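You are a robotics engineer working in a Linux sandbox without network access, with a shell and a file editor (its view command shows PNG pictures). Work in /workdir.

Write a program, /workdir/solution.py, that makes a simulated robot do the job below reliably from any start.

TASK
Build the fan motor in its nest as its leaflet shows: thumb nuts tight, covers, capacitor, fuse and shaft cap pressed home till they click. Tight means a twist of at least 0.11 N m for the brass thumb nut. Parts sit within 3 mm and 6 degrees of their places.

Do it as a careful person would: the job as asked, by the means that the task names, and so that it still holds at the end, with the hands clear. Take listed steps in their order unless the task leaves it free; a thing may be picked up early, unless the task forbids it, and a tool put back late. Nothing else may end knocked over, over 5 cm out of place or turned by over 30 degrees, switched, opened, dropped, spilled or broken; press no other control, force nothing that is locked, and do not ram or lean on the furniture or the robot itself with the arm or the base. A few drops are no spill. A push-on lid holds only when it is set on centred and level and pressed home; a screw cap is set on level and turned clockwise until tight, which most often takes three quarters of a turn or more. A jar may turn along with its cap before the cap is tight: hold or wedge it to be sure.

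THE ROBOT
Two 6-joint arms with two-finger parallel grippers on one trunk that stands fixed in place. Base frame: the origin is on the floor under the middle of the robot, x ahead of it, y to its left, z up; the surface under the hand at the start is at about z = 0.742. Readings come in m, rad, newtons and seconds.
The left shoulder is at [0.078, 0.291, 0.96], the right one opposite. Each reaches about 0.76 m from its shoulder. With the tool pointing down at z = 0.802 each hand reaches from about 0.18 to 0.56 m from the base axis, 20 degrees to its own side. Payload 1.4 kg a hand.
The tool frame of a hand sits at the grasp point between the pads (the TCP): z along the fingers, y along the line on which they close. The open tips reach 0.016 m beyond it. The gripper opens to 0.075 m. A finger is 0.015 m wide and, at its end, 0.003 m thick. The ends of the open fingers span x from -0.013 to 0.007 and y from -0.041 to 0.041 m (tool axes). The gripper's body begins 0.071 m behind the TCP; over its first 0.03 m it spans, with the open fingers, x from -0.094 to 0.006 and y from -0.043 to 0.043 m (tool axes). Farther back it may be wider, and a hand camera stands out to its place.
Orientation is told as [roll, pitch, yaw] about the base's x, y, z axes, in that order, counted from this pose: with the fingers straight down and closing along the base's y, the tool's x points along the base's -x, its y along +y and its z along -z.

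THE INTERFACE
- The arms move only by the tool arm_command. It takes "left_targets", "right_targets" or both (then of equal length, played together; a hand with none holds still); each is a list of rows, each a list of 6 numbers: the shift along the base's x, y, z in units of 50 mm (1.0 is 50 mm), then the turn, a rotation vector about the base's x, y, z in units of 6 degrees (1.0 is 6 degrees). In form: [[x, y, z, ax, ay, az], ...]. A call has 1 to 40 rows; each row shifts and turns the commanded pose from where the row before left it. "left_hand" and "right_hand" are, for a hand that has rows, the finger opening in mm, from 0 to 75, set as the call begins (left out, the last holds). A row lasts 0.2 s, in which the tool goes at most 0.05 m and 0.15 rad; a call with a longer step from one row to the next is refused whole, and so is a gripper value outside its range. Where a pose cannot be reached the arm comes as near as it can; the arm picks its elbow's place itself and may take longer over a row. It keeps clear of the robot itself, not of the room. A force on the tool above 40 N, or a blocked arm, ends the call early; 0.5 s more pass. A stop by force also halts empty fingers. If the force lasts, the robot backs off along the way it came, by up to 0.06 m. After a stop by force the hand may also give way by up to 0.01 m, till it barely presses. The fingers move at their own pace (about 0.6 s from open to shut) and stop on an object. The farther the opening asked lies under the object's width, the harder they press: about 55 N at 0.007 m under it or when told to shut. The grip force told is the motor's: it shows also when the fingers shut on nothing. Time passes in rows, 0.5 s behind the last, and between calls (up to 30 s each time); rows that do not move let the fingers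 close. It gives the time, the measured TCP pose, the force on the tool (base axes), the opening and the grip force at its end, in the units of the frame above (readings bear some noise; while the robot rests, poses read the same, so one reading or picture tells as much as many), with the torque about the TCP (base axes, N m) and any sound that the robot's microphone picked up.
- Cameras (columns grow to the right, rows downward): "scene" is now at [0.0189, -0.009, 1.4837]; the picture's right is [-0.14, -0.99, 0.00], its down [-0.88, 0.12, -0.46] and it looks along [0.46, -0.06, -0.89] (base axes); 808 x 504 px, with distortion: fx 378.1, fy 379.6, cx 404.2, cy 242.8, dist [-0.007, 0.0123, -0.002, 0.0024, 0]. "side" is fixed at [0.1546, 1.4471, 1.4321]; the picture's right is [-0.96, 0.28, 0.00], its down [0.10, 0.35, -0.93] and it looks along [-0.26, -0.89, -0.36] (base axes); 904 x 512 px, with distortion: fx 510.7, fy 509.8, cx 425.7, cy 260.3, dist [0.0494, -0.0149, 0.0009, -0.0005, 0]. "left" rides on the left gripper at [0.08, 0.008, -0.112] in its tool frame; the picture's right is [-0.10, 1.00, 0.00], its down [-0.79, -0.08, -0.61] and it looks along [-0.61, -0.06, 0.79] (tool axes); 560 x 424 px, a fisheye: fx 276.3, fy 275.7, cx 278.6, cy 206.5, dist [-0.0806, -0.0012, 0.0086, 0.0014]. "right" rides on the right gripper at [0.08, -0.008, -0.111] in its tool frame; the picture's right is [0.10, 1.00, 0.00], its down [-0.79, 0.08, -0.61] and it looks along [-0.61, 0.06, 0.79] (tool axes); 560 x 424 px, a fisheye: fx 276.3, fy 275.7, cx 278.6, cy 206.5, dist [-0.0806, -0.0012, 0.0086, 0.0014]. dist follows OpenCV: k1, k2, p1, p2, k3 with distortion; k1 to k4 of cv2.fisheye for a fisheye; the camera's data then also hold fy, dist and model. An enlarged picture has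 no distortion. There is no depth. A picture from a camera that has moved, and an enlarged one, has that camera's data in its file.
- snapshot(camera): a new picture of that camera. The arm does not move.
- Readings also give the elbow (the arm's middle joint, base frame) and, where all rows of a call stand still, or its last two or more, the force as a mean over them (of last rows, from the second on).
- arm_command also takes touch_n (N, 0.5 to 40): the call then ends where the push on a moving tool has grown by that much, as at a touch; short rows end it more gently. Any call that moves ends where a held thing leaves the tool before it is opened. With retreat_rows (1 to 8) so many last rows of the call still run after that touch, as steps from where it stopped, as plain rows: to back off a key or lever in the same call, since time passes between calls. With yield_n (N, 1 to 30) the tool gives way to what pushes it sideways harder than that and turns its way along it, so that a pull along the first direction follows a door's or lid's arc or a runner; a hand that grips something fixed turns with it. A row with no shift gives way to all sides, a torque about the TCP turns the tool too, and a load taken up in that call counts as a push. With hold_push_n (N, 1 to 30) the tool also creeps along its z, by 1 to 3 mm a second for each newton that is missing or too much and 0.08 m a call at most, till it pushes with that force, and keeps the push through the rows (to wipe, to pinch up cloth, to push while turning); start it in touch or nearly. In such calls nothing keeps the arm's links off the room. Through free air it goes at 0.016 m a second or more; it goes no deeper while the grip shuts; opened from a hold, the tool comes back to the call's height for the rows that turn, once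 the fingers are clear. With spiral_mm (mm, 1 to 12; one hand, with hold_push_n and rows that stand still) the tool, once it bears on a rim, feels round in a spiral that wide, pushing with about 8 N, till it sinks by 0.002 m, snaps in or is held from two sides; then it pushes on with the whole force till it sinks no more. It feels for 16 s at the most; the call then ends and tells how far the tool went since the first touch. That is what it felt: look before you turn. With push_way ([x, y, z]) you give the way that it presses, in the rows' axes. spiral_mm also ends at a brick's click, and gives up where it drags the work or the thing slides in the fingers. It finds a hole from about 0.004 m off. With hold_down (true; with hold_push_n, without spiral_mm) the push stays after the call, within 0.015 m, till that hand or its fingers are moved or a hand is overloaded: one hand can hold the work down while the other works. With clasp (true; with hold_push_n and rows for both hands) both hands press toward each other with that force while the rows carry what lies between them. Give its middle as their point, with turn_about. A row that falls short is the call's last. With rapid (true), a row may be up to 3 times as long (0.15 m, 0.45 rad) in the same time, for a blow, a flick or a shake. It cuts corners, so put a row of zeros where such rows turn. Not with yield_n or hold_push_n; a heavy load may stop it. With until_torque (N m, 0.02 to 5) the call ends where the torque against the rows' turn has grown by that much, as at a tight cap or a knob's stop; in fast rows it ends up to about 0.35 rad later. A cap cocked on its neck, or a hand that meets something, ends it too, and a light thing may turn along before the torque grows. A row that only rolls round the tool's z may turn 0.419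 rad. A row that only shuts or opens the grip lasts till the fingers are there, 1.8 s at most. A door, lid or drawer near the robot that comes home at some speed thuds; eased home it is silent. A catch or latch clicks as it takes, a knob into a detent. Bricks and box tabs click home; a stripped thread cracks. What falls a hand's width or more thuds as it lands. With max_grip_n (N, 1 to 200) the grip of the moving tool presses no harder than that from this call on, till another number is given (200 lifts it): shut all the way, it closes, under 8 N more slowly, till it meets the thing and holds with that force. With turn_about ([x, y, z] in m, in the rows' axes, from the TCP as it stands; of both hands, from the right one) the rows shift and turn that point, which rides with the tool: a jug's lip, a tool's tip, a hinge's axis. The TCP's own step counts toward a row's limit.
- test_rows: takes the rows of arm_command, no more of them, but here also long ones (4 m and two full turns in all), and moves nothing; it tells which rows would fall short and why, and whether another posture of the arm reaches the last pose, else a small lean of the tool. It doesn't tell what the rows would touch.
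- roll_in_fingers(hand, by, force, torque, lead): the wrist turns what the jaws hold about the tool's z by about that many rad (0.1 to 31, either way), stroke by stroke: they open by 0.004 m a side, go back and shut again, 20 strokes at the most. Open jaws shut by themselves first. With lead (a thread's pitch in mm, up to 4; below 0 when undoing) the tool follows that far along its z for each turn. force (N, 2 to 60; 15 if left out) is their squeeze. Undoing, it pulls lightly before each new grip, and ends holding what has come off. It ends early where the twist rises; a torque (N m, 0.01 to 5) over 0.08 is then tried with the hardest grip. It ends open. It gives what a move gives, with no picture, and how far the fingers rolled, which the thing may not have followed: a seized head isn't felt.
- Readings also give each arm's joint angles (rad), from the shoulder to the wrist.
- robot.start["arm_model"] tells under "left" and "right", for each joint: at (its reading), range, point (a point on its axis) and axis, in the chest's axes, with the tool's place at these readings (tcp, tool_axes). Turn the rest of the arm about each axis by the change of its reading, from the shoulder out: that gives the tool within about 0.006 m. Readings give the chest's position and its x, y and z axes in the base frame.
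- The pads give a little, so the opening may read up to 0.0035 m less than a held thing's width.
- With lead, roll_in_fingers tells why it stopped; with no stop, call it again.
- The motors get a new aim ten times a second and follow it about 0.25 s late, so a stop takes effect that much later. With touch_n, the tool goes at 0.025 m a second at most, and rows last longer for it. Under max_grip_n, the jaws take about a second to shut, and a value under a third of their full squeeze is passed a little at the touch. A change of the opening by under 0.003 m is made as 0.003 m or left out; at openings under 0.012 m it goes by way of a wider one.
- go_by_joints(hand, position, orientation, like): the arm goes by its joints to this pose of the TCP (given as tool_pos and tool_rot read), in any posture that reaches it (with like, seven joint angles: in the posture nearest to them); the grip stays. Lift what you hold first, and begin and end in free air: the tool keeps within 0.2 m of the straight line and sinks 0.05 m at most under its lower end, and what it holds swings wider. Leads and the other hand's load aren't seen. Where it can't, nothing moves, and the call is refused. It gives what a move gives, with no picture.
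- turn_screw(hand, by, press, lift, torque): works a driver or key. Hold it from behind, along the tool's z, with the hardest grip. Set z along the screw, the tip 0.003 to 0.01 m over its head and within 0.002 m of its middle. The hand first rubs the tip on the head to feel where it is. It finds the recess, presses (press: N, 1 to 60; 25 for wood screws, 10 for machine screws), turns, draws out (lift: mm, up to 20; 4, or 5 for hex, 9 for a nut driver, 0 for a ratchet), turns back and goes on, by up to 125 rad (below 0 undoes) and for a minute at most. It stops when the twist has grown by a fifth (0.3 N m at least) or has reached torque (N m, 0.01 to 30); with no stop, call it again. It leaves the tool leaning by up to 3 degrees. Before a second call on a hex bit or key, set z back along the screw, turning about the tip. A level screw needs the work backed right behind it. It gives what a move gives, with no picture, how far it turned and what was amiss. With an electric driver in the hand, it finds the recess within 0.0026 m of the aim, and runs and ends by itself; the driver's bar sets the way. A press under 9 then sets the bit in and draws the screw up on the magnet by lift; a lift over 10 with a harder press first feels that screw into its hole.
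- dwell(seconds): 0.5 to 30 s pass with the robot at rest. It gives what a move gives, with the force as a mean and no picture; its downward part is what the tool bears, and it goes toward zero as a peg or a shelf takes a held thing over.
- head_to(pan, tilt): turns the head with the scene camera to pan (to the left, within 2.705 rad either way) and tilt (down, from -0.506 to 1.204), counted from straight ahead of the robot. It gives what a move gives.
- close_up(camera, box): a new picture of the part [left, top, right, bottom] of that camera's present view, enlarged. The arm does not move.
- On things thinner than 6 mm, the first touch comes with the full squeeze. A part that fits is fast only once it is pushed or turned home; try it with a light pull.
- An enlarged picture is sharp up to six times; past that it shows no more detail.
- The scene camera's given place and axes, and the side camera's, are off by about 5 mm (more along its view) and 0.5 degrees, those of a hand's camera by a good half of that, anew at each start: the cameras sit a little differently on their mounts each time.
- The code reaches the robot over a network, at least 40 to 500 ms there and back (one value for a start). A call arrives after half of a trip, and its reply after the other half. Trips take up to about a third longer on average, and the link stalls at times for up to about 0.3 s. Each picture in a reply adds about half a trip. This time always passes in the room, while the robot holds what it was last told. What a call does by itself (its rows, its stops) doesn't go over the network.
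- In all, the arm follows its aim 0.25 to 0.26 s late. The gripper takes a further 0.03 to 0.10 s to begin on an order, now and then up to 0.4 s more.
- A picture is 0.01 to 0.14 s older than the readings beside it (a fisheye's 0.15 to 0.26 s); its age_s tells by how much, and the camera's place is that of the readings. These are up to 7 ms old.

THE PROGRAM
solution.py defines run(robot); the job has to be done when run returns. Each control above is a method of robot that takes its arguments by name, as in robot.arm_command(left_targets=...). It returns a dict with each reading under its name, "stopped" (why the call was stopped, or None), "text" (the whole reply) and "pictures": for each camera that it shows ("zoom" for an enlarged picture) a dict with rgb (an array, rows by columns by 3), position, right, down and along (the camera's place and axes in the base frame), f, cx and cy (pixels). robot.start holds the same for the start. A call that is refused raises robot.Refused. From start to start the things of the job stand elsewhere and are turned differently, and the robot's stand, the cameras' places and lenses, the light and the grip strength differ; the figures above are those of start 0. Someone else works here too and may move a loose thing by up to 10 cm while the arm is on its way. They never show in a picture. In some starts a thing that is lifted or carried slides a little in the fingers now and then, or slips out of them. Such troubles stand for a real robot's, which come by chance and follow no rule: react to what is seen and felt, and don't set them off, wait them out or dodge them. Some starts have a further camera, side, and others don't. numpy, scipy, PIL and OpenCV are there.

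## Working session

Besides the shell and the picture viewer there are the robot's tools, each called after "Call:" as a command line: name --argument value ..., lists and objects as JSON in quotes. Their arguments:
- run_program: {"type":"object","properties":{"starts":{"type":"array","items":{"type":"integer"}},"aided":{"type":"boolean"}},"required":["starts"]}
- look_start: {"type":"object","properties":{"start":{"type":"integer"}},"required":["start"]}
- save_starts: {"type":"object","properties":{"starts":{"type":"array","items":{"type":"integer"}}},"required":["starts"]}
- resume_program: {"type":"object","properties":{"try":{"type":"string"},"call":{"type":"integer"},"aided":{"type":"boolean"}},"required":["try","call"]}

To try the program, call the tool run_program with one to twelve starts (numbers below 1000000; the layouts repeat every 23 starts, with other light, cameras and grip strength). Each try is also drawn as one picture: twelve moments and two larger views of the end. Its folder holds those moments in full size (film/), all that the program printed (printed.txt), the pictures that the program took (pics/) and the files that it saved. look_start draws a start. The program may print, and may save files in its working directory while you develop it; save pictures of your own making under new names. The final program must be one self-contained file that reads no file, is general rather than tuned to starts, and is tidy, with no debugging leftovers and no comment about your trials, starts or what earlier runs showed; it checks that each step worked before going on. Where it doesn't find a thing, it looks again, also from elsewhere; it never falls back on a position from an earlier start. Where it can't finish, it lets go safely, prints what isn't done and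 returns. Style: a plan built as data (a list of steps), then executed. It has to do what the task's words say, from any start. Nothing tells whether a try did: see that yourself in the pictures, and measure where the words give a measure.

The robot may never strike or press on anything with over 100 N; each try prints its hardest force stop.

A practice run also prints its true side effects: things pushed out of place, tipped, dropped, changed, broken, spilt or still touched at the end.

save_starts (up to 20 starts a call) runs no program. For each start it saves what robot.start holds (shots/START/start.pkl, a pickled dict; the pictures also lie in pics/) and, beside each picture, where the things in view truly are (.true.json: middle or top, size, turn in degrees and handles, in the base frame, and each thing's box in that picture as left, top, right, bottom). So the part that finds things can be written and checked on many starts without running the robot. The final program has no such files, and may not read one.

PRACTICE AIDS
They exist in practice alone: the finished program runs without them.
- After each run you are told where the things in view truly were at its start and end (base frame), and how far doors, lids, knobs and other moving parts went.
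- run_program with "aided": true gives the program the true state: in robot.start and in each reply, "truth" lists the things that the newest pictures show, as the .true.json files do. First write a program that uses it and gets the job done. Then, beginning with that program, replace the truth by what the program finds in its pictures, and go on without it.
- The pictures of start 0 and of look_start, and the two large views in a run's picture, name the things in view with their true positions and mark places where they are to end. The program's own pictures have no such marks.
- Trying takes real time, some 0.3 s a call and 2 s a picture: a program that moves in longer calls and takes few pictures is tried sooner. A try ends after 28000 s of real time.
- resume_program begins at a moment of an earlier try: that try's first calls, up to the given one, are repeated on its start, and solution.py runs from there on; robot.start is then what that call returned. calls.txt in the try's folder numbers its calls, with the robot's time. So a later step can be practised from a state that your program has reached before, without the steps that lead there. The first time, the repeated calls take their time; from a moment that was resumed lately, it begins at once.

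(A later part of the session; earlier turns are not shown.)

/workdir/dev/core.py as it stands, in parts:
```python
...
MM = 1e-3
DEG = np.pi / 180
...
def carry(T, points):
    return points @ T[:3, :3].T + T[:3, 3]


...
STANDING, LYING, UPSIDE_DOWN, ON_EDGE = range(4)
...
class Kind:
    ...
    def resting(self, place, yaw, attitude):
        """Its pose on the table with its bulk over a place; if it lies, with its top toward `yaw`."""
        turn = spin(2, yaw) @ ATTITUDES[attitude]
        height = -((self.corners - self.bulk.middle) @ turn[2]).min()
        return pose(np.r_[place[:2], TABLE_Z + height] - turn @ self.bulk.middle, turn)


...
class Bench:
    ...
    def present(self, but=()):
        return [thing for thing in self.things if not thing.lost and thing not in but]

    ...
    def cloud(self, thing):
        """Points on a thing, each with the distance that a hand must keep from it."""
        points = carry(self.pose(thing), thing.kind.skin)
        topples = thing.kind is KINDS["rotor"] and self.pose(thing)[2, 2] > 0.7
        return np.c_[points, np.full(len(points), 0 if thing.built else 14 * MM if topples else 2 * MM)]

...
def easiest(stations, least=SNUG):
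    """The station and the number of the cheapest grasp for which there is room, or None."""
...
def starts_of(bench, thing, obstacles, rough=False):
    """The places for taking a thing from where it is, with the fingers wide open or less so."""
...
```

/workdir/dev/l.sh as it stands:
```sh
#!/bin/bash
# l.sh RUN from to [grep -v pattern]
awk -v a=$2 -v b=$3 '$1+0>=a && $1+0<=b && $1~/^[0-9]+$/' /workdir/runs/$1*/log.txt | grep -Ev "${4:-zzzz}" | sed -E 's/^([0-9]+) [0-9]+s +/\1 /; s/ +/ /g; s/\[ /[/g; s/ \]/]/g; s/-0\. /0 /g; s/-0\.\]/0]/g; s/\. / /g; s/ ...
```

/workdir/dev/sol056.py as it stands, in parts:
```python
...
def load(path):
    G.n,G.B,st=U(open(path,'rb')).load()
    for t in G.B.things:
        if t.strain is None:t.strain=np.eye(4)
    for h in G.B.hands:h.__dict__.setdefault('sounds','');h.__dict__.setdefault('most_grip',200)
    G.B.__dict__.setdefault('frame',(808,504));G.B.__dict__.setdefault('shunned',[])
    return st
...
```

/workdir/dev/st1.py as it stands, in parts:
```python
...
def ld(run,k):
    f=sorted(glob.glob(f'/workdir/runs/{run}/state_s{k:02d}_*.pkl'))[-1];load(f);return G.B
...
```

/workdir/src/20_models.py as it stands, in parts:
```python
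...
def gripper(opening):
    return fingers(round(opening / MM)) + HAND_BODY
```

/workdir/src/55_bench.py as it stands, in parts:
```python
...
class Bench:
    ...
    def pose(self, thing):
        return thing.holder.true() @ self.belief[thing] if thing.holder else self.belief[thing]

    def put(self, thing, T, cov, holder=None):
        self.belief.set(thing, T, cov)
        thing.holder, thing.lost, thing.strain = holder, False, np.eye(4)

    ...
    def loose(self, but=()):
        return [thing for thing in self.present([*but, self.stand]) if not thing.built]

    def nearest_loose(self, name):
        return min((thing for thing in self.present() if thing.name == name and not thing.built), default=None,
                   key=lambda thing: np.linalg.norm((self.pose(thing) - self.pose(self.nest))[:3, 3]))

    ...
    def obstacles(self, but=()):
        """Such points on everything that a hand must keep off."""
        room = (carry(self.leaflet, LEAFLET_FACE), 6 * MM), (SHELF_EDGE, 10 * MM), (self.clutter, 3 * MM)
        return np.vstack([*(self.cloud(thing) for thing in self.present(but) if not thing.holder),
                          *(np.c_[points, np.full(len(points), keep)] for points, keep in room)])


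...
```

```bash
cd /workdir; bash dev/l.sh 061_start207 24 215 'home_in|see nest|nudge' | cut -c1-150 | awk 'NR<45 || /PLAN|PRINT|STOPPED|TEXT|STEP|SURVEY/ || ($1>168 && $1<200)' | head -130
```

```text
25 r travel.settle 26 tcp [338.2 27.3 812.4] F [0 -0.5 -0.6] w50.0 g0 
28 r travel.settle 37 tcp [469.1 -75.2 824.8] F [1.4 0.1 0.2] w50.0 g0 
29 offsets right [-22 -2.1 2.4 -3.2 2.7 13.2] trim [-0.2 -2.3 -0.7 -2.4 -0.6 0.6]
29 ==== STEP 3 set the fuse in
29 PLAN fuse right pitch 10>10 final False cost 17.9 open 36 goal at [239.7 22.1 7] tilt [19.5 -53.9] yaw 2.4
32 r travel.settle 46 tcp [418.1 -245.6 794.4] F [0.8 0.3 -0.5] w36.0 g0 
33 see fuse ok sup 0.83 n186 d [-2.3 0.5 -2.1] [-0.4 0.4 1.2] at [292.1 -26.5 7] tilt [-56.9 -6.4] yaw 2.8
33 marks 0.3>5.6 
34 r descend.glide 8 tcp [421.1 -251.4 775.4] F [0 0 0.3] w36.0 g0 
35 r descend.glide 5 tcp [421.1 -250.8 761.8] F [0.4 0.3 -0.3] w36.0 g0 
36 r take.grip 2 tcp [420.6 -250.7 761.4] F [-0.1 -0.4 2.1] w21.1 g55 
37 r take.settle 20 at [291.4 -24.5 44.3] tilt [-56.9 -6.3] yaw 49.7 F [-0.7 -0.1 -0.5] w21.1 g55 
38 see fuse ok sup 0.65 n211 d [0 -0.2 -0.4] [0.7 0.2 0.1] at [291.5 -24.4 43.9] tilt [-56.9 -6.4] yaw 156.2
38 marks 5.6>6.0 
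40 STOPPED stopped in row 20 (right hand): the held thing left the tool; the commanded pose is now the measured one
41 r travel.settle 35 at [241.4 28.7 37.5] tilt [18.5 -54.2] yaw 44.3 F [-0.2 0.4 0.3] w0.0 g42 
41 PRINT Trouble: stopped in row 20 (right hand): the held thing left the tool; the commanded pose is now the measured one
42 r clear_hands.park 20 tcp [114 -509.6 999.8] F [0.3 -0.3 1.1] w0.0 g42 
46 SURVEY lost []
46 PLAN fuse right pitch 14>14 final False cost 19.5 open 38 goal at [239.6 -7.9 7] tilt [19.5 -53.9] yaw 26.7
49 r travel.settle 45 tcp [463.5 -241.4 795.3] F [-0.2 -0.4 0.3] w38.1 g0 
50 see fuse NO sup 0.12 n189 d [-12.6 6.7 5.7] [0.2 0.1 3.1] at [255.3 -0.7 7] tilt [-10.3 56.4] yaw 94.0
50 see fuse NO sup 0.13 n188 d [-13.3 8.8 4.7] [0.1 -0.8 3.4] at [255.3 -0.7 7] tilt [-10.3 56.4] yaw 94.0
50 PRINT Trouble: the fuse is not where it was
51 r clear_hands.park 31 tcp [114.8 -509.1 999.7] F [-0.2 0.5 -0.2] w38.1 g0 
55 SURVEY lost []
55 PLAN fuse right pitch 6>6 final False cost 19.5 open 38 goal at [239.6 -27.9 7] tilt [19.5 -53.9] yaw 26.7
58 r travel.settle 46 tcp [421.5 -268.6 795] F [1.4 1 -0.2] w38.1 g0 
59 see fuse ok sup 0.58 n161 d [-0.9 1.1 0.1] [0 0 -0.5] at [287.5 -41.9 7] tilt [-10.4 56.3] yaw 94.2
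59 marks 0.3>5.1 
60 r descend.glide 8 tcp [418.5 -262.9 775.6] F [0.3 -0.8 0] w38.1 g0 
61 r descend.glide 5 tcp [417.4 -265.1 759.5] F [-0.2 0.7 1.1] w38.1 g0 
65 r take.grip 2 tcp [419.7 -263.6 761.3] F [-1 0.1 1.4] w23.1 g55 
66 r take.settle 20 at [287.7 -42.8 39.9] tilt [-10.6 56.3] yaw -74.5 F [-1.3 -0.9 -0.4] w23.1 g55 
67 see fuse ok sup 0.71 n208 d [-0.3 0.3 -0.7] [-6.5 -0.3 1.3] at [287.7 -42.9 39.6] tilt [-11.7 56.1] yaw 1.9
67 marks 5.1>6.0 
70 r travel.settle 48 at [240.2 -28.1 27.6] tilt [20.5 -53.5] yaw -172.8 F [-0.7 0.6 0.7] w23.1 g55 
71 see fuse ok sup 0.71 n211 d [-0.5 1 1.5] [5 1.2 0.6] at [239.4 -28.5 28.8] tilt [20.9 -53.3] yaw -169.7
72 r set_aside.rub 23 at [240.2 -27.2 9.6] tilt [19.5 -53.9] yaw 75.9 F [0.8 -0.6 1.9] w23.1 g55 
73 r set_aside.let_go 2 tcp [410.1 -217.8 762.9] F [0 0 -0.4] w23.1 g55 
74 r let_go.grip 2 tcp [411 -217.2 763] F [-0.4 0.7 -0.1] w38.1 g0 
75 r withdraw.glide 10 tcp [412.6 -216.4 798.7] F [-0.1 -0.5 -0.7] w38.1 g0 
75 PLAN fuse right pitch 50>-40 final False cost 14.6 open 36 goal at [243.6 -129.2 0] tilt [0 0] yaw -105.1
77 r travel.settle 34 tcp [374.2 -233.9 842.7] F [-0.2 -0.9 0.6] w35.0 g0 
93 PLAN fuse right pitch 4>4 final False cost 6.2 open 36 goal at [43.7 -99 0] tilt [0 0] yaw -120.1
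111 PLAN fuse left pitch 28>28 final True cost 3.1 open 36 goal at [-66 0 13] tilt [0 0] yaw 0.0
125 PLAN fuse left pitch 28>30 final True cost 0.6 open 28 goal at [-66 0 13] tilt [0 0] yaw 0.0
139 TEXT heard: snap
148 ==== STEP 4 press the fuse home
148 PRINT The fuse has clicked home.
148 ==== STEP 5 set the capacitor in
148 PLAN capacitor right pitch -10>-10 final False cost 13.7 open 52 goal at [230.6 -121.7 9] tilt [49.6 -28.7] yaw 26.1
169 r let_go.grip 2 tcp [319.1 -219.8 762.5] F [-0.2 -0.8 -0.7] w52.0 g0 
170 r withdraw.glide 10 tcp [320 -219.6 797.7] F [-0.4 -0.5 -0.4] w52.0 g0 
170 PLAN capacitor right pitch -38>52 final True cost 7.9 open 52 goal at [66 0 13] tilt [0 0] yaw -0.0
173 r travel.settle 51 tcp [304.5 -249.3 790] F [-1.1 -0.4 4.1] w52.0 g0 
174 see capacitor ok sup 0.81 n195 d [0.5 -0.6 -2.5] [-0.2 0.2 0.1] at [230.3 -120.9 8.9] tilt [49.6 -28.6] yaw 78.5
174 marks 6.0>6.0 
175 r approach.settle 16 tcp [304.9 -248.8 790.1] F [-0.2 -0.3 1.9] w52.0 g0 
176 see capacitor ok sup 0.82 n194 d [0 0.1 -0.2] [0 0 0] at [230.3 -120.8 8.9] tilt [49.6 -28.6] yaw 80.1
176 marks 6.0>6.0 
177 r descend.glide 10 tcp [308.7 -228.3 781] F [-1.2 -0.2 2.8] w52.0 g0 
178 see capacitor ok sup 0.84 n292 d [0 1.2 -1.1] [0.4 -0.6 0.2] at [229.4 -121.5 8.9] tilt [49.7 -28.6] yaw 116.9
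179 r descend.glide 5 tcp [311.3 -226.9 776.7] F [-3.8 0.8 8.4] w51.9 g0 
180 r descend.glide 6 tcp [313 -225.6 769.4] F [-9.3 0.5 27.9] w51.3 g0 
181 r withdraw.glide 10 tcp [315.5 -226.5 804.5] F [-0.6 -0.8 -0.8] w52.0 g0 
181 PRINT Trouble: the fingers do not get down to the capacitor
182 r clear_hands.park 17 tcp [116.2 -505.9 995.4] F [0.8 0.2 -1.1] w52.0 g0 
186 SURVEY lost []
186 PLAN capacitor right pitch -38>52 final True cost 11.1 open 52 goal at [66 0 13] tilt [0 0] yaw 0.0
188 r travel.settle 31 tcp [304.7 -248.4 788.1] F [0 -0.6 0.4] w52.0 g0 
189 see capacitor ok sup 0.82 n194 d [-0.3 -0.2 -0.8] [-0.4 0.6 0] at [229.8 -120.7 8.8] tilt [49.7 -28.5] yaw -15.2
189 marks 6.0>6.0 
190 r descend.glide 10 tcp [309.4 -227.4 781] F [-1.5 -0.9 1.8] w52.0 g0 
191 see capacitor ok sup 0.95 n292 d [0.1 0.8 -1] [0.3 -0.9 0.1] at [228.9 -121.5 8.6] tilt [49.7 -28.5] yaw 94.9
192 r descend.glide 5 tcp [309 -225.9 776.2] F [-5.3 1.3 12.3] w51.7 g0 
193 STOPPED stopped in row 5 (right hand): the force on the tool passed its limit at 46 N (the readings are from after the stop); the commanded pose i
194 r descend.glide 6 tcp [308.3 -225 778.4] F [-2.2 0.7 5.4] w52.0 g0 
194 PRINT Trouble: stopped in row 5 (right hand): the force on the tool passed its limit at 46 N (the readings are from after the stop); the commanded
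195 r clear_hands.park 19 tcp [117 -502.9 1000.2] F [1 2.3 -1.5] w52.0 g0 
199 SURVEY lost []
199 PLAN capacitor right pitch 6>6 final False cost 12.2 open 44 goal at [283.6 -164.2 9] tilt [0.1 57.3] yaw 22.5
202 PLAN capacitor right pitch 6>14 final False cost 11.4 open 44 goal at [283.6 -164.2 9] tilt [0.1 57.3] yaw 12.9
```

```bash
cd /workdir; ls runs/061_start207/survey* runs/061_start212/survey*; python - <<'E'
import cv2,numpy as np,glob
fs=[sorted(glob.glob('runs/061_start207/survey_*'),key=lambda f:int(f.split('_')[-1][:-4]))[0],'runs/061_start207/survey_199.jpg','runs/061_start207/look_178.jpg',sorted(glob.glob('runs/061_start212/survey_*'),key=lambda f:int(f.split('_')[-1][:-4]))[0]]
ims=[cv2.resize(cv2.imread(f),(800,560),interpolation=cv2.INTER_AREA) for f in fs]
cv2.imwrite('pics/a.png',np.vstack([np.hstack(ims[:2]),np.hstack(ims[2:])]))
E
```

```text
runs/061_start207/survey_186.jpg
runs/061_start207/survey_199.jpg
runs/061_start207/survey_46.jpg
runs/061_start207/survey_55.jpg
runs/061_start207/survey_6.jpg
runs/061_start212/survey_118.jpg
runs/061_start212/survey_459.jpg
runs/061_start212/survey_483.jpg
runs/061_start212/survey_505.jpg
runs/061_start212/survey_527.jpg
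runs/061_start212/survey_548.jpg
runs/061_start212/survey_572.jpg
runs/061_start212/survey_590.jpg
runs/061_start212/survey_6.jpg
```

View /workdir/pics/a.png

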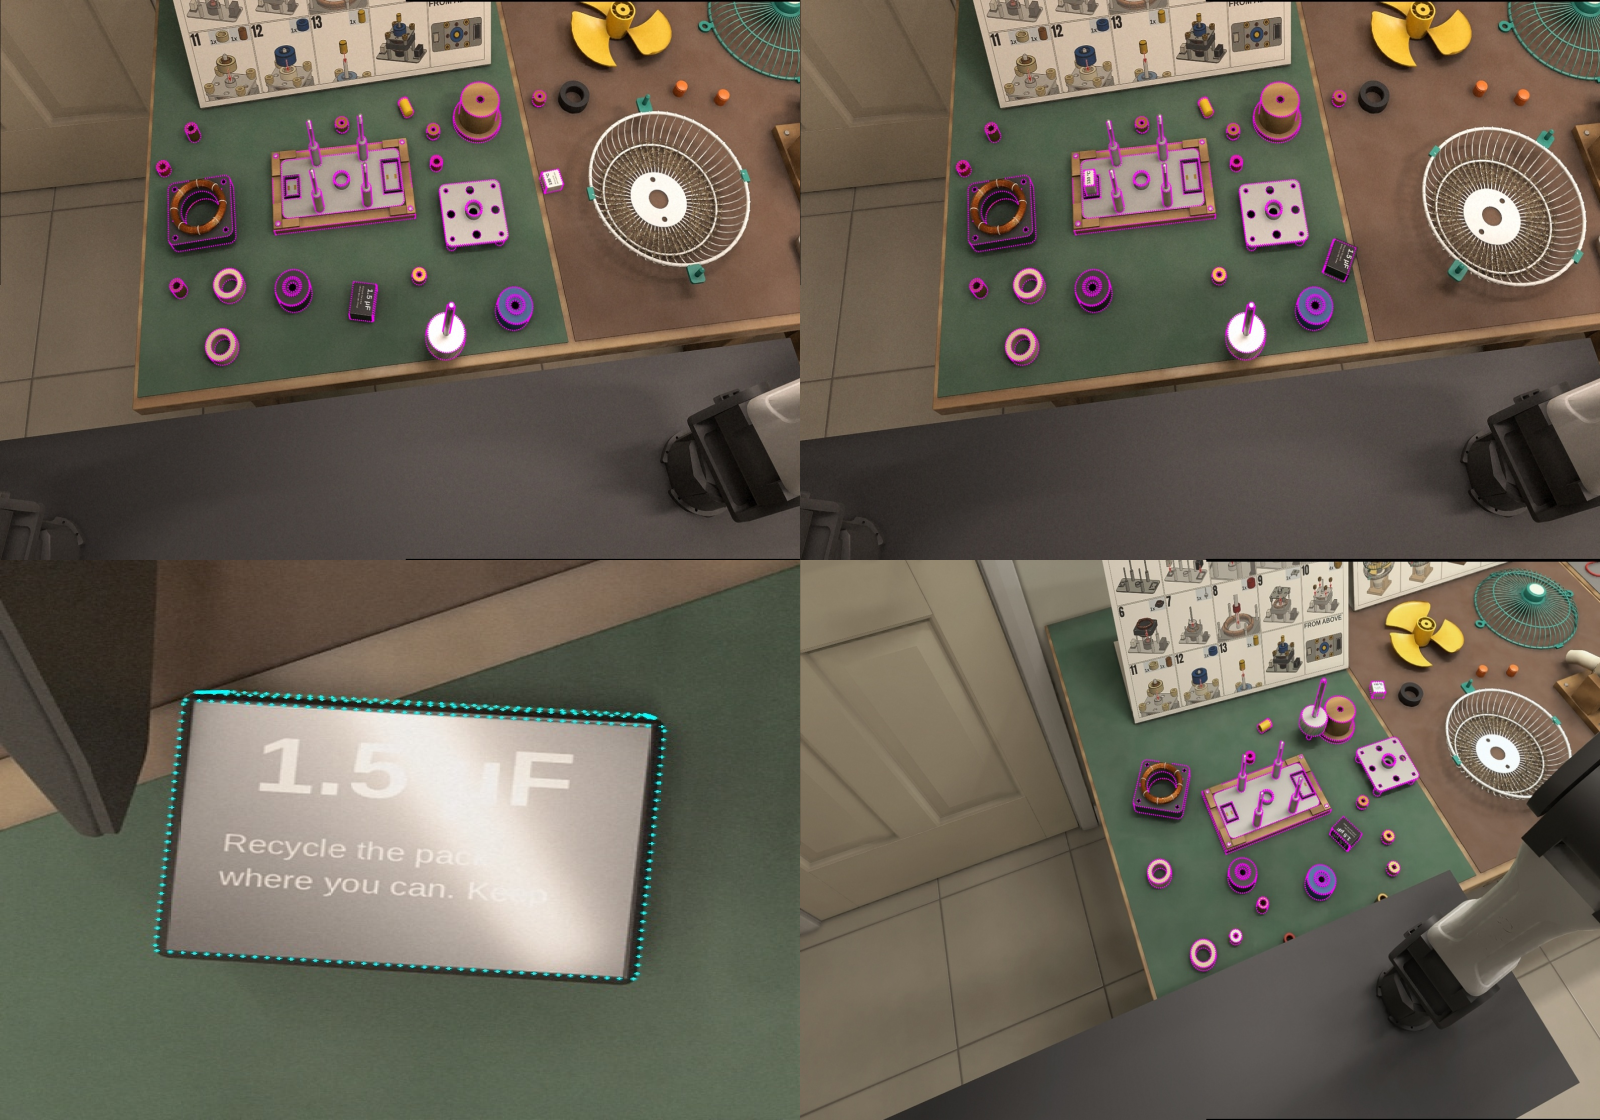

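```bash
cd /workdir; sed -n 1,140p src/55_bench.py; sed -n 1,95p src/60_planner.py
```

```text
# ---------------------------------------------------------------- the bench: where things are

@dataclass(eq=False)
class Thing:
    name: str
    kind: Kind
    holder: object = None
    lost: bool = True
    built: bool = False
    clicked: bool = False
    hidden: bool = False        # whether only a hand's camera has found it
    sure: float = 0.0           # how sure it is which end is its top
    strain: object = None       # how the fingers squash it
    fitting: object = None      # how it was set in
    home: object = None         # where it was first taken from
    missed: tuple = ()          # tool poses at which it could not be gripped


class Bench:
    """The nest, the things round it and the hands. The nest, as first seen, fixes the frame."""

    ON_TABLE = spread((3, 3, 0.3), (0.4, 0.4, 3))
    LEANING = spread(3, 4)
    IN_HAND = spread((1.5, 0.4, 1.5), (1, 3, 1))
    SWINGS = np.radians([0, 6, -6, 12, -12, 20, -20, 30, -30, 42, -42, 55, -55, 70, -70, 90, -90])

    def __init__(self, robot, names):
        self.robot, self.belief = robot, Belief()
        self.belief.set("stand", np.zeros(6), spread((7, 7, 1), (0.1, 0.1, 0.8)))
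        self.hands = [Hand(robot, side, self.belief) for side in ("left", "right")]
        self.nest, self.stand = Thing("nest", NEST, built=True), Thing("stand", KINDS["stand"])
        self.things = [self.nest, *(Thing(name, KINDS[name]) for name in names), self.stand]
        self.placed = [self.nest]
        self.frame = robot.start["pictures"]["scene"]["rgb"].shape[1::-1]
        self.leaflet = self.clutter = self.free = self.unseen = self.view = None
        self.doubts, self.shunned = [], []

    def pose(self, thing):
        return thing.holder.true() @ self.belief[thing] if thing.holder else self.belief[thing]

    def put(self, thing, T, cov, holder=None):
        self.belief.set(thing, T, cov)
        thing.holder, thing.lost, thing.strain = holder, False, np.eye(4)

    def present(self, but=()):
        return [thing for thing in self.things if not thing.lost and thing not in but]

    def loose(self, but=()):
        return [thing for thing in self.present([*but, self.stand]) if not thing.built]

    def nearest_loose(self, name):
        return min((thing for thing in self.present() if thing.name == name and not thing.built), default=None,
                   key=lambda thing: np.linalg.norm((self.pose(thing) - self.pose(self.nest))[:3, 3]))

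    def reach(self, places):
        """How far places are, over the table, from the nearer arm's base."""
        return np.min([np.linalg.norm((places - hand.base)[..., :2], axis=-1) for hand in self.hands], 0)

    def last_built(self, name):
        return [thing for thing in self.placed if thing.built and thing.name == name][-1]

    def perched(self, thing):
        """Whether a thing is known to sit on the work, where the head camera does not look for it."""
        return not thing.lost and carry(self.pose(thing), thing.kind.corners)[:, 2].min() > TABLE_Z + 8 * MM

    def bodies(self, things):
        return [(thing.kind.solids, self.pose(thing) @ thing.strain) for thing in things]

    # ------------------------------------------------------------ looking from the head

    def overview(self):
        """The table as the head camera sees it, stitched from four enlarged pictures."""
        boxes = [np.array([u, v, u + 1 / 3, v + 1 / 3]) * (self.frame * 2) for u in (0.17, 0.497) for v in (0.2, 0.525)]
        picture, whites = stitch([self.robot.close_up(camera="scene", box=box.tolist())["pictures"]["zoom"] for box in boxes])
        return Survey(View(picture, camera_of(picture)), whites)

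    def survey(self):
        """Finds the nest if it is not known yet, and every loose thing anew."""
        survey = self.overview()
        if self.nest.lost:
            found = survey.find([NEST], [], survey.seen)
            if not found:
                raise Trouble("the nest is not in sight")
            T = found[0].pose
            self.put(self.nest, NEST.resting(T[:3, 3], heading(T[:3, 0]), STANDING), spread(0.01, 0.001))
            self.leaflet = survey.leaflet(found[0].pose)
        for thing in self.present():
            thing.lost = not (thing.built or thing.holder or thing.hidden or self.perched(thing) or survey.allows(
                thing.kind, self.pose(thing), [*self.bodies(self.present([thing])), *self.fixed()]))
        for thorough in (False, True):
            self.search(survey, thorough, doubts=self.doubts)
        self.chart(survey)

    def fixed(self):
        return [([LEAFLET], self.leaflet), ([SHELF], np.eye(4))]

    def search(self, survey, thorough, in_front=(), doubts=()):
        """Looks for the lost things on the table round the nest; gives those that were found."""
        area, found = np.linalg.norm(survey.cells - self.pose(self.nest)[:3, 3], axis=-1) < 0.45, []
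        area &= survey.blur(survey.table, 0.02) > 0.05
        lost = [thing for thing in self.things if thing.lost]
        others = [*self.bodies(self.present()), *self.fixed(), *in_front]
        known = [Sighting(thing.kind, self.pose(thing), 1) for thing in self.present() if not thing.holder]
        for one in survey.find([thing.kind for thing in lost], others, area, known, doubts, thorough):
            found.append(next(thing for thing in lost if thing.lost and thing.kind is one.kind))
            self.put(found[-1], one.pose, self.ON_TABLE)
            found[-1].sure = 0.3
        return found

    def chart(self, survey):
        """Notes the free mat, and as clutter whatever else stands on it."""
        view, table = survey.view, survey.table
        known = cv2.dilate(survey.flatten(view.silhouette(self.bodies(self.present()))), np.ones((11, 11))) > 0
        hidden = cv2.dilate(survey.flatten(view.silhouette(self.fixed())), np.ones((11, 11))) > 0
        plain = np.maximum(survey.mat, survey.likeness(survey.flat, WOOD))
        clutter = (survey.blur(plain, 2 * MM) < 0.25) & table & survey.seen & ~known & ~hidden
        clutter &= np.linalg.norm(survey.cells - self.pose(self.nest)[:3, 3], axis=-1) < 0.55
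        cells = survey.cells[::3, ::3][clutter[::3, ::3]]
        heights = np.clip(survey.blur(clutter, 12 * MM)[::3, ::3][clutter[::3, ::3]] * 0.1, 0.015, 0.055)
        self.clutter = np.vstack([cells + np.outer(heights * share, UP) for share in (0.5, 1)])
        room = cv2.distanceTransform(np.uint8(table & ~clutter & ~hidden & survey.seen), cv2.DIST_L2, 5) * survey.CELL
        self.unseen = survey.cells[::5, ::5][((known | hidden) & table | clutter)[::5, ::5]]
        even = cv2.erode(np.uint8(survey.bare | known), np.ones((15, 15))) > 0
        self.free = np.c_[survey.cells[::5, ::5][even[::5, ::5]], room[::5, ::5][even[::5, ::5]]]

    # ------------------------------------------------------------ looking from a hand

    def group(self, thing):
        """The thing; the nest comes with the square parts that are built onto it."""
        return [one for one in self.present() if one.built and one.kind.turns] if thing is self.nest else [thing]

    def in_the_way(self, hand, view, thing):
        """The bodies that could hide a part of the thing."""
        def cone(one):
            ray = carry(self.pose(one), one.kind.middle) - view.eye
            return ray, np.arcsin(min(1, one.kind.radius / np.linalg.norm(ray)))

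        ray, width = cone(thing)


# ---------------------------------------------------------------- choosing grasps

SNUG = 0.7 * MM
AMPLE = np.array([0, 0, 0, 8 * MM])
ROOMS = (8, AMPLE), (24, AMPLE), (24, AMPLE / 3)


@dataclass
class Grasps:
    """Tool poses in a thing's frame. Those of one family hold it alike, by its symmetry."""
    tools: np.ndarray
    family: np.ndarray
    width: np.ndarray
    cost: np.ndarray
    rough: bool = False     # whether the hand may be rolled, and come nearer to its limits
    taken: bool = False     # whether the thing is in the fingers already


@functools.lru_cache(None)
def grasps_of(kind):
    rows = []
    holds = [(hold, 0) for hold in kind.holds] + [(122, 2), (122, 4)] * (kind is KINDS["rotor"])
    for step, lean, (rank, (hold, short)) in itertools.product(range(24), range(-33, 34), enumerate(holds)):
        if kind.jaws[0] != kind.jaws[1] and step % 6 or short and not 19 < lean < 25:
            continue
        turn = spin(1, -lean * 4 * DEG) @ DOWN
        tips = (FINGERTIPS - PAD) @ turn.T
        beyond = max(0, (tips[:, 0] * np.sign(lean)).max() - kind.bulk.half[step // 6 % 2] + 2.5 * MM) + short * MM
        place = np.array([-np.sign(lean) * beyond, 0, hold * MM - tips[:, 2].min()]) - turn @ PAD
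        family = (step % (24 // kind.turns if kind.turns else 1) * 67 + lean + 33) * len(holds) + rank
        rows.append((pose(turn=spin(2, step * 15 * DEG)) @ pose(place, turn), family,
                     kind.jaws[1 - step // 6 % 2] * MM, 0.4 * rank + 1.5 * short))
    if kind.lies:
        lying, first_free = kind.resting(np.zeros(3), 0, LYING), max(row[1] for row in rows) + 1
        for k, (yaw, lean) in enumerate(itertools.product((90, 270), range(-42, 55, 8))):
            tool, width = reaching_down(kind, lying, yaw, lean, 0)
            rows.append((tool, first_free + k, width, 0.5))
    return Grasps(*(np.array(column) for column in zip(*rows)))


def reaching_down(kind, T, yaw, lean, roll):
    """A tool pose in a resting thing's frame that has its bulk between the fingertips, and the width there."""
    turn = spin(2, yaw * DEG) @ spin(1, -lean * DEG) @ DOWN @ spin(2, roll * DEG)
    width = np.ptp(carry(T, kind.bulk.corners) @ turn[:, 1])
    middle = carry(T, kind.bulk.middle)
    floor = middle[2] + 7 * MM if kind is KINDS["rotor"] else TABLE_Z + 2.5 * MM
    rise = floor - ((FINGERTIPS - PAD) @ turn[2]).min() + abs(turn[2, 1]) * (width / 2 + 5 * MM) - middle[2]
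    slope = unit(UP - turn[:, 1] * turn[2, 1])
    return inverse(T) @ pose(middle + slope * rise / slope[2] - turn @ PAD, turn), width


@functools.lru_cache(None)
def rough_grasps(kind, attitude):
    """Grasps from any side, also askew, that are good enough to shift a small thing."""
    T, rows = kind.resting(np.zeros(3), 0, attitude), []
    rolls = (0, 8, -8, 16, -16, 25, -25, 35, -35, 46, -46, 58, -58)
    for yaw, lean, roll, short in (*itertools.product(range(0, 360, 15), range(-42, 63, 4), rolls, [0]),
                                   *itertools.product(range(0, 360, 6), range(46, 67, 2), rolls, [4])):
        tool, width = reaching_down(kind, T, yaw, lean, roll)
        askew = abs(np.sin(2 * yaw * DEG)) * (attitude == LYING)
        rows.append((tool @ pose(-UP * short * MM), len(rows), width, 12 * abs((T @ tool)[2, 1]) + 2 * askew + 0.6 * short))
    return Grasps(*(np.array(column) for column in zip(*rows)), rough=True)


class Station:
    """A resting pose of a thing, and for one hand the cost of each grasp there.

    The costs are first those of reach and posture; room for the hand is checked only when asked.
    """

    def __init__(self, hand, kind, T, grasps, rise, spare, obstacles, cost=0.0):
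        self.hand, self.kind, self.pose, self.grasps = hand, kind, T, grasps
        self.rise, self.spare, self.obstacles = rise, spare, obstacles
        tools = T @ grasps.tools
        rolls = grasps.rough or kind is KINDS["rotor"] and abs(T[2, 2]) < 0.7
        flattest = 0.05 if grasps.rough or kind is KINDS["rotor"] else -0.15
        self.index = np.nonzero((tools[:, 2, 2] < flattest) & (tools[:, 2, 0] < 0.72 + 0.1 * grasps.rough)
                                & (np.abs(tools[:, 2, 1]) < 0.2 + rolls))[0]
        self.tools = tools[self.index]
        lean = np.arccos(np.clip(-self.tools[:, 2, :3] @ spin(1, 12 * DEG)[:, 2], -1, 1))
        lowest = (self.tools[:, 2, :3] @ np.vstack([s.corners for s in gripper(0.02)]).T).min(1) + self.tools[:, 2, 3]
        ends = np.array([self.tools, pose(UP * rise) @ self.tools])
        joints = hand.joints(ends)
        self.cost = ((cost + grasps.cost)[self.index] + (lean / (35 * DEG)) ** 2 + 0.1 * (joints[0, :, 4:] ** 2).sum(1)
                     + 2 * np.clip(1 - hand.slack(joints).min(0) / 0.35, 0, 1) ** 2)
        self.cost[~hand.reaches(ends, 0.03 if grasps.rough else 0.06).all(0) | (lowest < TABLE_Z)] = np.inf
        self.checked = np.zeros(len(self.index), bool)
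        self.tally()

    def tally(self):
        self.best = np.full(self.grasps.family.max() + 1, np.inf)
        np.minimum.at(self.best, self.grasps.family[self.index], self.cost)
```

```bash
cd /workdir; sed -n '/def floor_plan\|def clutter\|def free\|def ground/,$p' src/35_survey.py | head -70; grep -n "def " src/35_survey.py
```

```text
5:def stitch(pictures):
28:def white_balance(rgb):
35:def shades(rgb):
47:    def middle(self):
50:    def meets(self, other):
55:    def apart(self, others):
59:def best_of(sightings, wanted):
74:    def __init__(self, view, whites=(255,)):
89:    def likeness(self, shade, *colours):
100:    def flatten(self, image):
103:    def blur(self, image, width):
107:    def blobs(self, masks, radius, count, alone=True):
118:    def plausible(self, kind, T, others):
133:    def examine(self, kind, pixel, others, attitudes, leniency=0.0):
146:    def allows(self, kind, T, others):
153:    def leaflet(self, nest):
158:        def step(T, along):
170:    def find(self, wanted, others, area, known=(), doubts=(), thorough=False):
```

```bash
cd /workdir/dev; sed -n 72,106p ../src/35_survey.py; grep -n "def gripper" -B14 -A14 ../src/20_models.py | tail -42; cat > k7.py <<'E'
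from st1 import *
B=ld('061_start207',5)
im=np.full((700,700,3),255,np.uint8)
uv=lambda p:(int((0.05-p[1])*1200),int((0.7-p[0])*1200))
for p in B.clutter:cv2.circle(im,uv(p),2,(0,int(min(255,(p[2]-TABLE_Z)*4500)),0),-1)
for p in B.free:cv2.circle(im,uv(p),1,(255,200,200),-1)
for t in B.present():
    for p in B.cloud(t)[::3]:cv2.circle(im,uv(p),1,(255,0,0),-1)
for call,col in((178,(0,0,255)),(50,(255,0,255))):
    T=pickle.load(open(f'/workdir/runs/061_start207/v_{call}.pkl','rb'))[2]
    for s in gripper(.052):
        c=carry(T,s.corners);print(call,c[c[:,2].argmin()]*1e3-[0,0,TABLE_Z*1e3])
        cv2.polylines(im,[cv2.convexHull(np.array([uv(p) for p in c]))],True,col)
ims=[cv2.resize(cv2.imread(f'/workdir/runs/061_start207/survey_{k}.jpg'),(1000,700),interpolation=cv2.INTER_AREA)[:,600:] for k in(46,55,186)]
cv2.imwrite('/workdir/pics/a.png',np.hstack([im]+ims))
E
python k7.py
```

```text
    CELL = 2 * MM

    def __init__(self, view, whites=(255,)):
        gains = white_balance(view.rgb)
        self.view, self.whites = view, np.outer(np.unique(np.round(whites, -1)), gains)
        self.shade = shades(cv2.GaussianBlur(view.rgb, (0, 0), 0.8) * gains)
        x, y = np.meshgrid(np.arange(0.1, 0.95, self.CELL), np.arange(-0.8, 0.8, self.CELL), indexing="ij")
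        self.cells = np.stack([x, y, np.full_like(x, TABLE_Z)], -1)
        self.pixels = view.project(self.cells)
        self.seen = view.holds(self.pixels, 2) & (view.depth(self.cells) > 0.02)
        self.flat = self.flatten(self.shade)
        self.mat = self.likeness(self.flat, GREEN, BROWN) * self.seen
        self.bare = self.blur(self.mat, 2 * MM) > 0.35
        self.table, patches = np.zeros_like(self.bare), cv2.findNonZero(cv2.erode(np.uint8(self.bare), np.ones((15, 15))))
        if patches is not None:
            self.table = cv2.fillConvexPoly(np.uint8(self.table), cv2.convexHull(patches), 1) > 0

    def likeness(self, shade, *colours):
        """How well, from 0 to 1, each shade lies in the range of one of the colours, overexposed or not."""
        best, glaring = 0, [np.minimum(np.outer((0.8, 1.05), bright), white)
                            for _, bright in colours for white in self.whites if (bright > white).any()]
        for colour in (*colours, *glaring):
            dark, bright = shades(colour)
            along = np.clip((shade[..., 2:] - dark[2]) / max(bright[2] - dark[2], 1e-3), 0, 1)
            width = 0.06 + 0.1 * np.linalg.norm(dark[:2])
            best = np.maximum(best, np.exp(-0.5 * ((shade - dark - along * (bright - dark)) ** 2).sum(-1) / width ** 2))
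        return best

    def flatten(self, image):
        return self.view.sample(image, self.pixels)

    def blur(self, image, width):
        size = (2 * round(width / self.CELL) + 1,) * 2
        return cv2.blur(cv2.blur(cv2.blur(np.float32(image), size), size), size).clip(0)

160-    [(6.3, 0, 15.6), (-4.5, 0, 15.5), (-12.2, 0, 7.5), (-18.9, 0, -0.6), (-31.8, 0, -20.7), (-45, 0, -40.8)],
161-    [(7.8, 1.8, 13.6), (7.8, 3, 7.6), (7.9, 4.2, -0.4)])]
162-HAND_BODY = [Hull(list(itertools.product(*box))) for box in (
163-    ((-95, 8), (-46, 46), (-64, -102)), ((-80, -8), (-36, 36), (-100, -270)),
164-    ((0, 80), (-14, 14), (-117, -131)))]
165-HAND_BODY.append(Hull(np.array(list(itertools.product((-12, 12), (-20, 20), (-12, 12)))) @ spin(1, 38 * DEG) + (87, 0, -121.5)))
166-VIEW_CONE = Hull([(80 + x, y, -112) for x, y in four(6, 12)] + [(36 + x, y, -44) for x, y in four(10, 14)])
167-
168-
169-@functools.lru_cache(None)
170-def fingers(opening_mm):
171-    return [Hull([(x, side * (y + opening_mm / 2), z) for x, y, z in FINGER]) for side in (1, -1)]
172-
173-
174:def gripper(opening):
175-    return fingers(round(opening / MM)) + HAND_BODY
178 [ 335.6 -238.2   22.5]
178 [ 288.  -210.7   23.9]
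178 [ 290.8 -350.5   30.9]
178 [ 278.  -354.7   68.8]
178 [ 286.8 -298.6  131.6]
178 [ 332.  -234.5  176. ]
50 [ 435.5 -249.    36.2]
50 [ 489.6 -239.2   36.3]
50 [ 422.2 -272.5  113.4]
50 [ 430.8 -263.9  152.2]
50 [ 468.4 -348.1  147.6]
50 [ 463.6 -354.9  133.4]
```

View /workdir/pics/a.png

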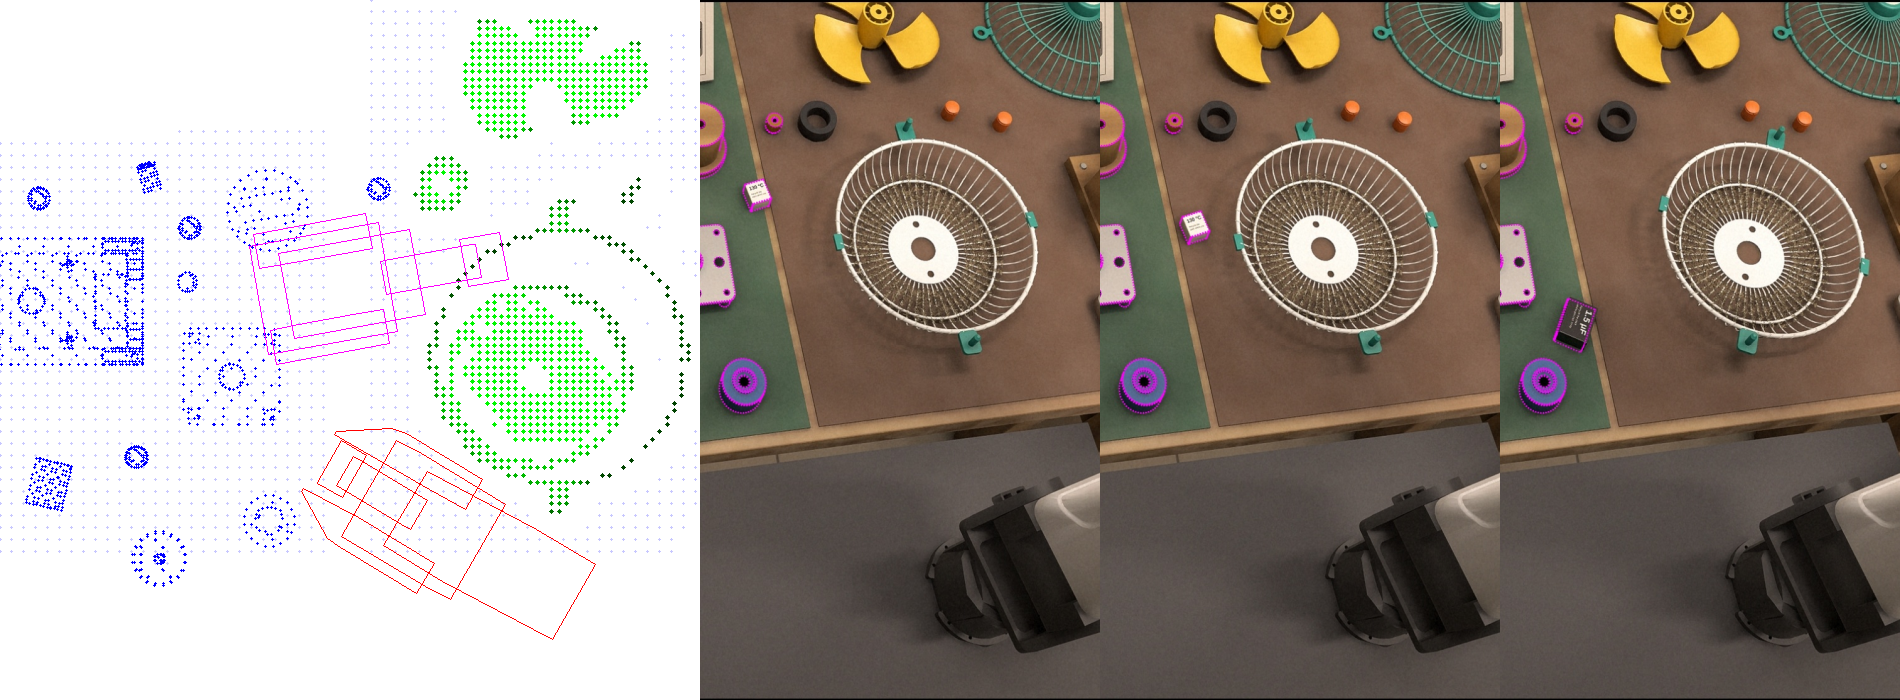

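```bash
cd /workdir/dev; cat sv.sh; cat sv.py 2>/dev/null | head -40; grep -n "def obstacles" -A12 ../src/55_bench.py; grep -n "SHELF" ../src/*.py; grep -n "def reaches" -A16 ../src/45_arm.py ../src/50_hand.py; cat > k8.py <<'E'
from st1 import *
B=ld('061_start212',19);t=B.nearest_loose('spacer');N=B.pose(B.nest)
for xy in((-54.8,-205.6),(-57,-202.7),(-55,-210),(-55,-200),(-55,-195)):
    B.put(t,t.kind.resting(carry(N,np.r_[xy,0]*MM),0,STANDING),B.ON_TABLE);t.missed=()
    o=[]
    for nm,ob in(('all',B.obstacles([t])),('noloose',B.obstacles(B.loose())),('none',B.obstacles(B.present()))):
        e=easiest(sum(starts_of(B,t,ob),[]))
        if e:s,j=e;T=s.tools[j];o.append('%s: %s p%.0f c%.1f'%(nm,s.hand.side,np.arctan2(-T[2,0],-T[2,2])/DEG,s.cost[j]))
        else:o.append(nm+' None')
    print(xy,B.pose(t)[:3,3]*1e3,o)
E
python k8.py
```

```text
cd /workdir/dev; R=($(ls ../runs | grep -E "^(${1:-056})")); n=$((${#R[@]}/2)); (python sv.py ${R[@]:0:$n} > /tmp/o1 2>&1 & python sv.py ${R[@]:$n} > /tmp/o2 2>&1; wait); cat /tmp/o1 /tmp/o2
# replay first surveys of whole runs: python sv.py RUN... ; prints margins between the accepted and the best rejected sighting
import sys,os,json,glob,time,pickle
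sys.path.insert(0,'/workdir/dev')
import numpy as np,cv2
import core as C
from core import *
np.set_printoptions(precision=3,suppress=True,linewidth=200)
def pic(f):
    d=json.load(open(f[:-4]+'.json'));d['rgb']=cv2.imread(f)[...,::-1].copy();return d
class Fake:
    Refused=Exception
    def __init__(s,run,k=0):
        s.start=pickle.load(open('/workdir/shots/0/start.pkl','rb'));s.fs=sorted(glob.glob(f'/workdir/runs/{run}/pics/*_zoom.png'))[k:k+4];s.k=0
        s.old=None
        if not s.fs:
            d=json.load(open('/workdir/shots/%s/pics/000_scene.json'%run.split('start')[1]))
            s.old=dict(d,f=d['f']*2.984,cx=800.4,cy=424.8,rgb=cv2.imread(f'/workdir/runs/{run}/over_6.png')[...,::-1].copy())
    def close_up(s,**kw):
        if s.old:return {'pictures':{'zoom':s.old}}
        s.k+=1;return {'pictures':{'zoom':pic(s.fs[(s.k-1)%4])}}
NAMES=[s.part for s in PLAN if isinstance(s,Place)]
LOG=[]
_ex=Survey.examine
def ex(s,*a,**k):
    r=_ex(s,*a,**k);LOG.append(r);return r
Survey.examine=ex
def surveyed(run):
    LOG.clear();B=Bench(Fake(run),NAMES);B.survey();return B
if __name__=='__main__':
  for run in sys.argv[1:]:
    t0=time.time();B=surveyed(run);out=[]
    for nm,K in KINDS.items():
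        got=[carry(B.pose(t),K.bulk.middle) for t in B.present() if t.kind is K]
        L=sorted([r for r in LOG if r.kind is K],key=lambda r:-r.score)
        acc=[max(r.score for r in L if np.linalg.norm(r.middle-g)<.005) for g in got]
        known=[Sighting(t.kind,B.pose(t),1) for t in B.present()]
        rej=[r for r in L if r.apart(known)]
        a=min(acc,default=0);b=rej[0].score if rej else 0
        if len(got)<len([t for t in B.things if t.kind is K]):out.append(nm+' LOST')
        if b>.5*a or a<.3:out.append('%s %.2f/%.2f'%(nm,a,b))
292:    def obstacles(self, but=()):
293-        """Such points on everything that a hand must keep off."""
294-        room = (carry(self.leaflet, LEAFLET_FACE), 6 * MM), (SHELF_EDGE, 10 * MM), (self.clutter, 3 * MM)
295-        return np.vstack([*(self.cloud(thing) for thing in self.present(but) if not thing.holder),
296-                          *(np.c_[points, np.full(len(points), keep)] for points, keep in room)])
297-
298-
299-def clearance(solids, T, obstacles, enough=0.03):
300-    """How far some solids at a pose are from the table and the obstacles, up to `enough`."""
301-    gap = enough
302-    for solid in solids:
303-        corners = carry(T, solid.corners)
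304-        low, high = corners.min(0) - enough - 0.015, corners.max(0) + enough + 0.015
../src/20_models.py:150:SHELF = Hull(list(itertools.product((-110, 168), (-435, 435), (800, 863))))
../src/20_models.py:151:SHELF_EDGE = np.array([(x, y, z) for y in np.arange(-0.435, 0.44, 0.015) for x, z in (
../src/55_bench.py:97:        return [([LEAFLET], self.leaflet), ([SHELF], np.eye(4))]
../src/55_bench.py:294:        room = (carry(self.leaflet, LEAFLET_FACE), 6 * MM), (SHELF_EDGE, 10 * MM), (self.clutter, 3 * MM)
../src/50_hand.py:47:    def reaches(self, tools, margin=0.06):
../src/50_hand.py-48-        q = self.joints(tools)
../src/50_hand.py-49-        return (self.slack(q) > margin) & (q[..., 2] + self.error()[2] > self.LOW[2])
../src/50_hand.py-50-
../src/50_hand.py-51-    def camera(self):
../src/50_hand.py-52-        return self.true() @ self.belief[self.mount]
../src/50_hand.py-53-
../src/50_hand.py-54-    def picture(self, points, margin):
../src/50_hand.py-55-        """An enlarged view of some points and of a margin (m) round them."""
../src/50_hand.py-56-        local = carry(inverse(self.camera()), points)
../src/50_hand.py-57-        angle = np.minimum(np.arctan2(np.linalg.norm(local[:, :2], axis=1), local[:, 2]), 1.2)
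../src/50_hand.py-58-        radius = self.lens["f"] * angle * (1 + self.lens["dist"][0] * angle ** 2)
../src/50_hand.py-59-        pixels = np.array([self.lens["cx"], self.lens["cy"]]) + unit(local[:, :2]) * radius[:, None]
../src/50_hand.py-60-        pixels = np.clip(pixels, (70, 10), (490, 330))
../src/50_hand.py-61-        half = np.ptp(pixels, axis=0).max() / 2 + self.lens["f"] * margin / np.linalg.norm(local, axis=1).min()
../src/50_hand.py-62-        half = np.clip(half, 45, 165)
../src/50_hand.py-63-        middle = np.clip((pixels.min(0) + pixels.max(0)) / 2, half, (560 - half, 424 - half))
(-54.8, -205.6) [ 173.2 -220.8  742. ] ['all None', 'noloose None', 'none None']
(-57, -202.7) [ 176.1 -218.6  742. ] ['all None', 'noloose None', 'none None']
(-55, -210) [ 168.8 -220.6  742. ] ['all None', 'noloose None', 'none None']
(-55, -200) [ 178.8 -220.6  742. ] ['all: right p-28 c9.1', 'noloose: right p-28 c9.1', 'none: right p-40 c4.2']
(-55, -195) [ 183.8 -220.6  742. ] ['all: right p-36 c3.9', 'noloose: right p-36 c3.9', 'none: right p-36 c1.9']
```

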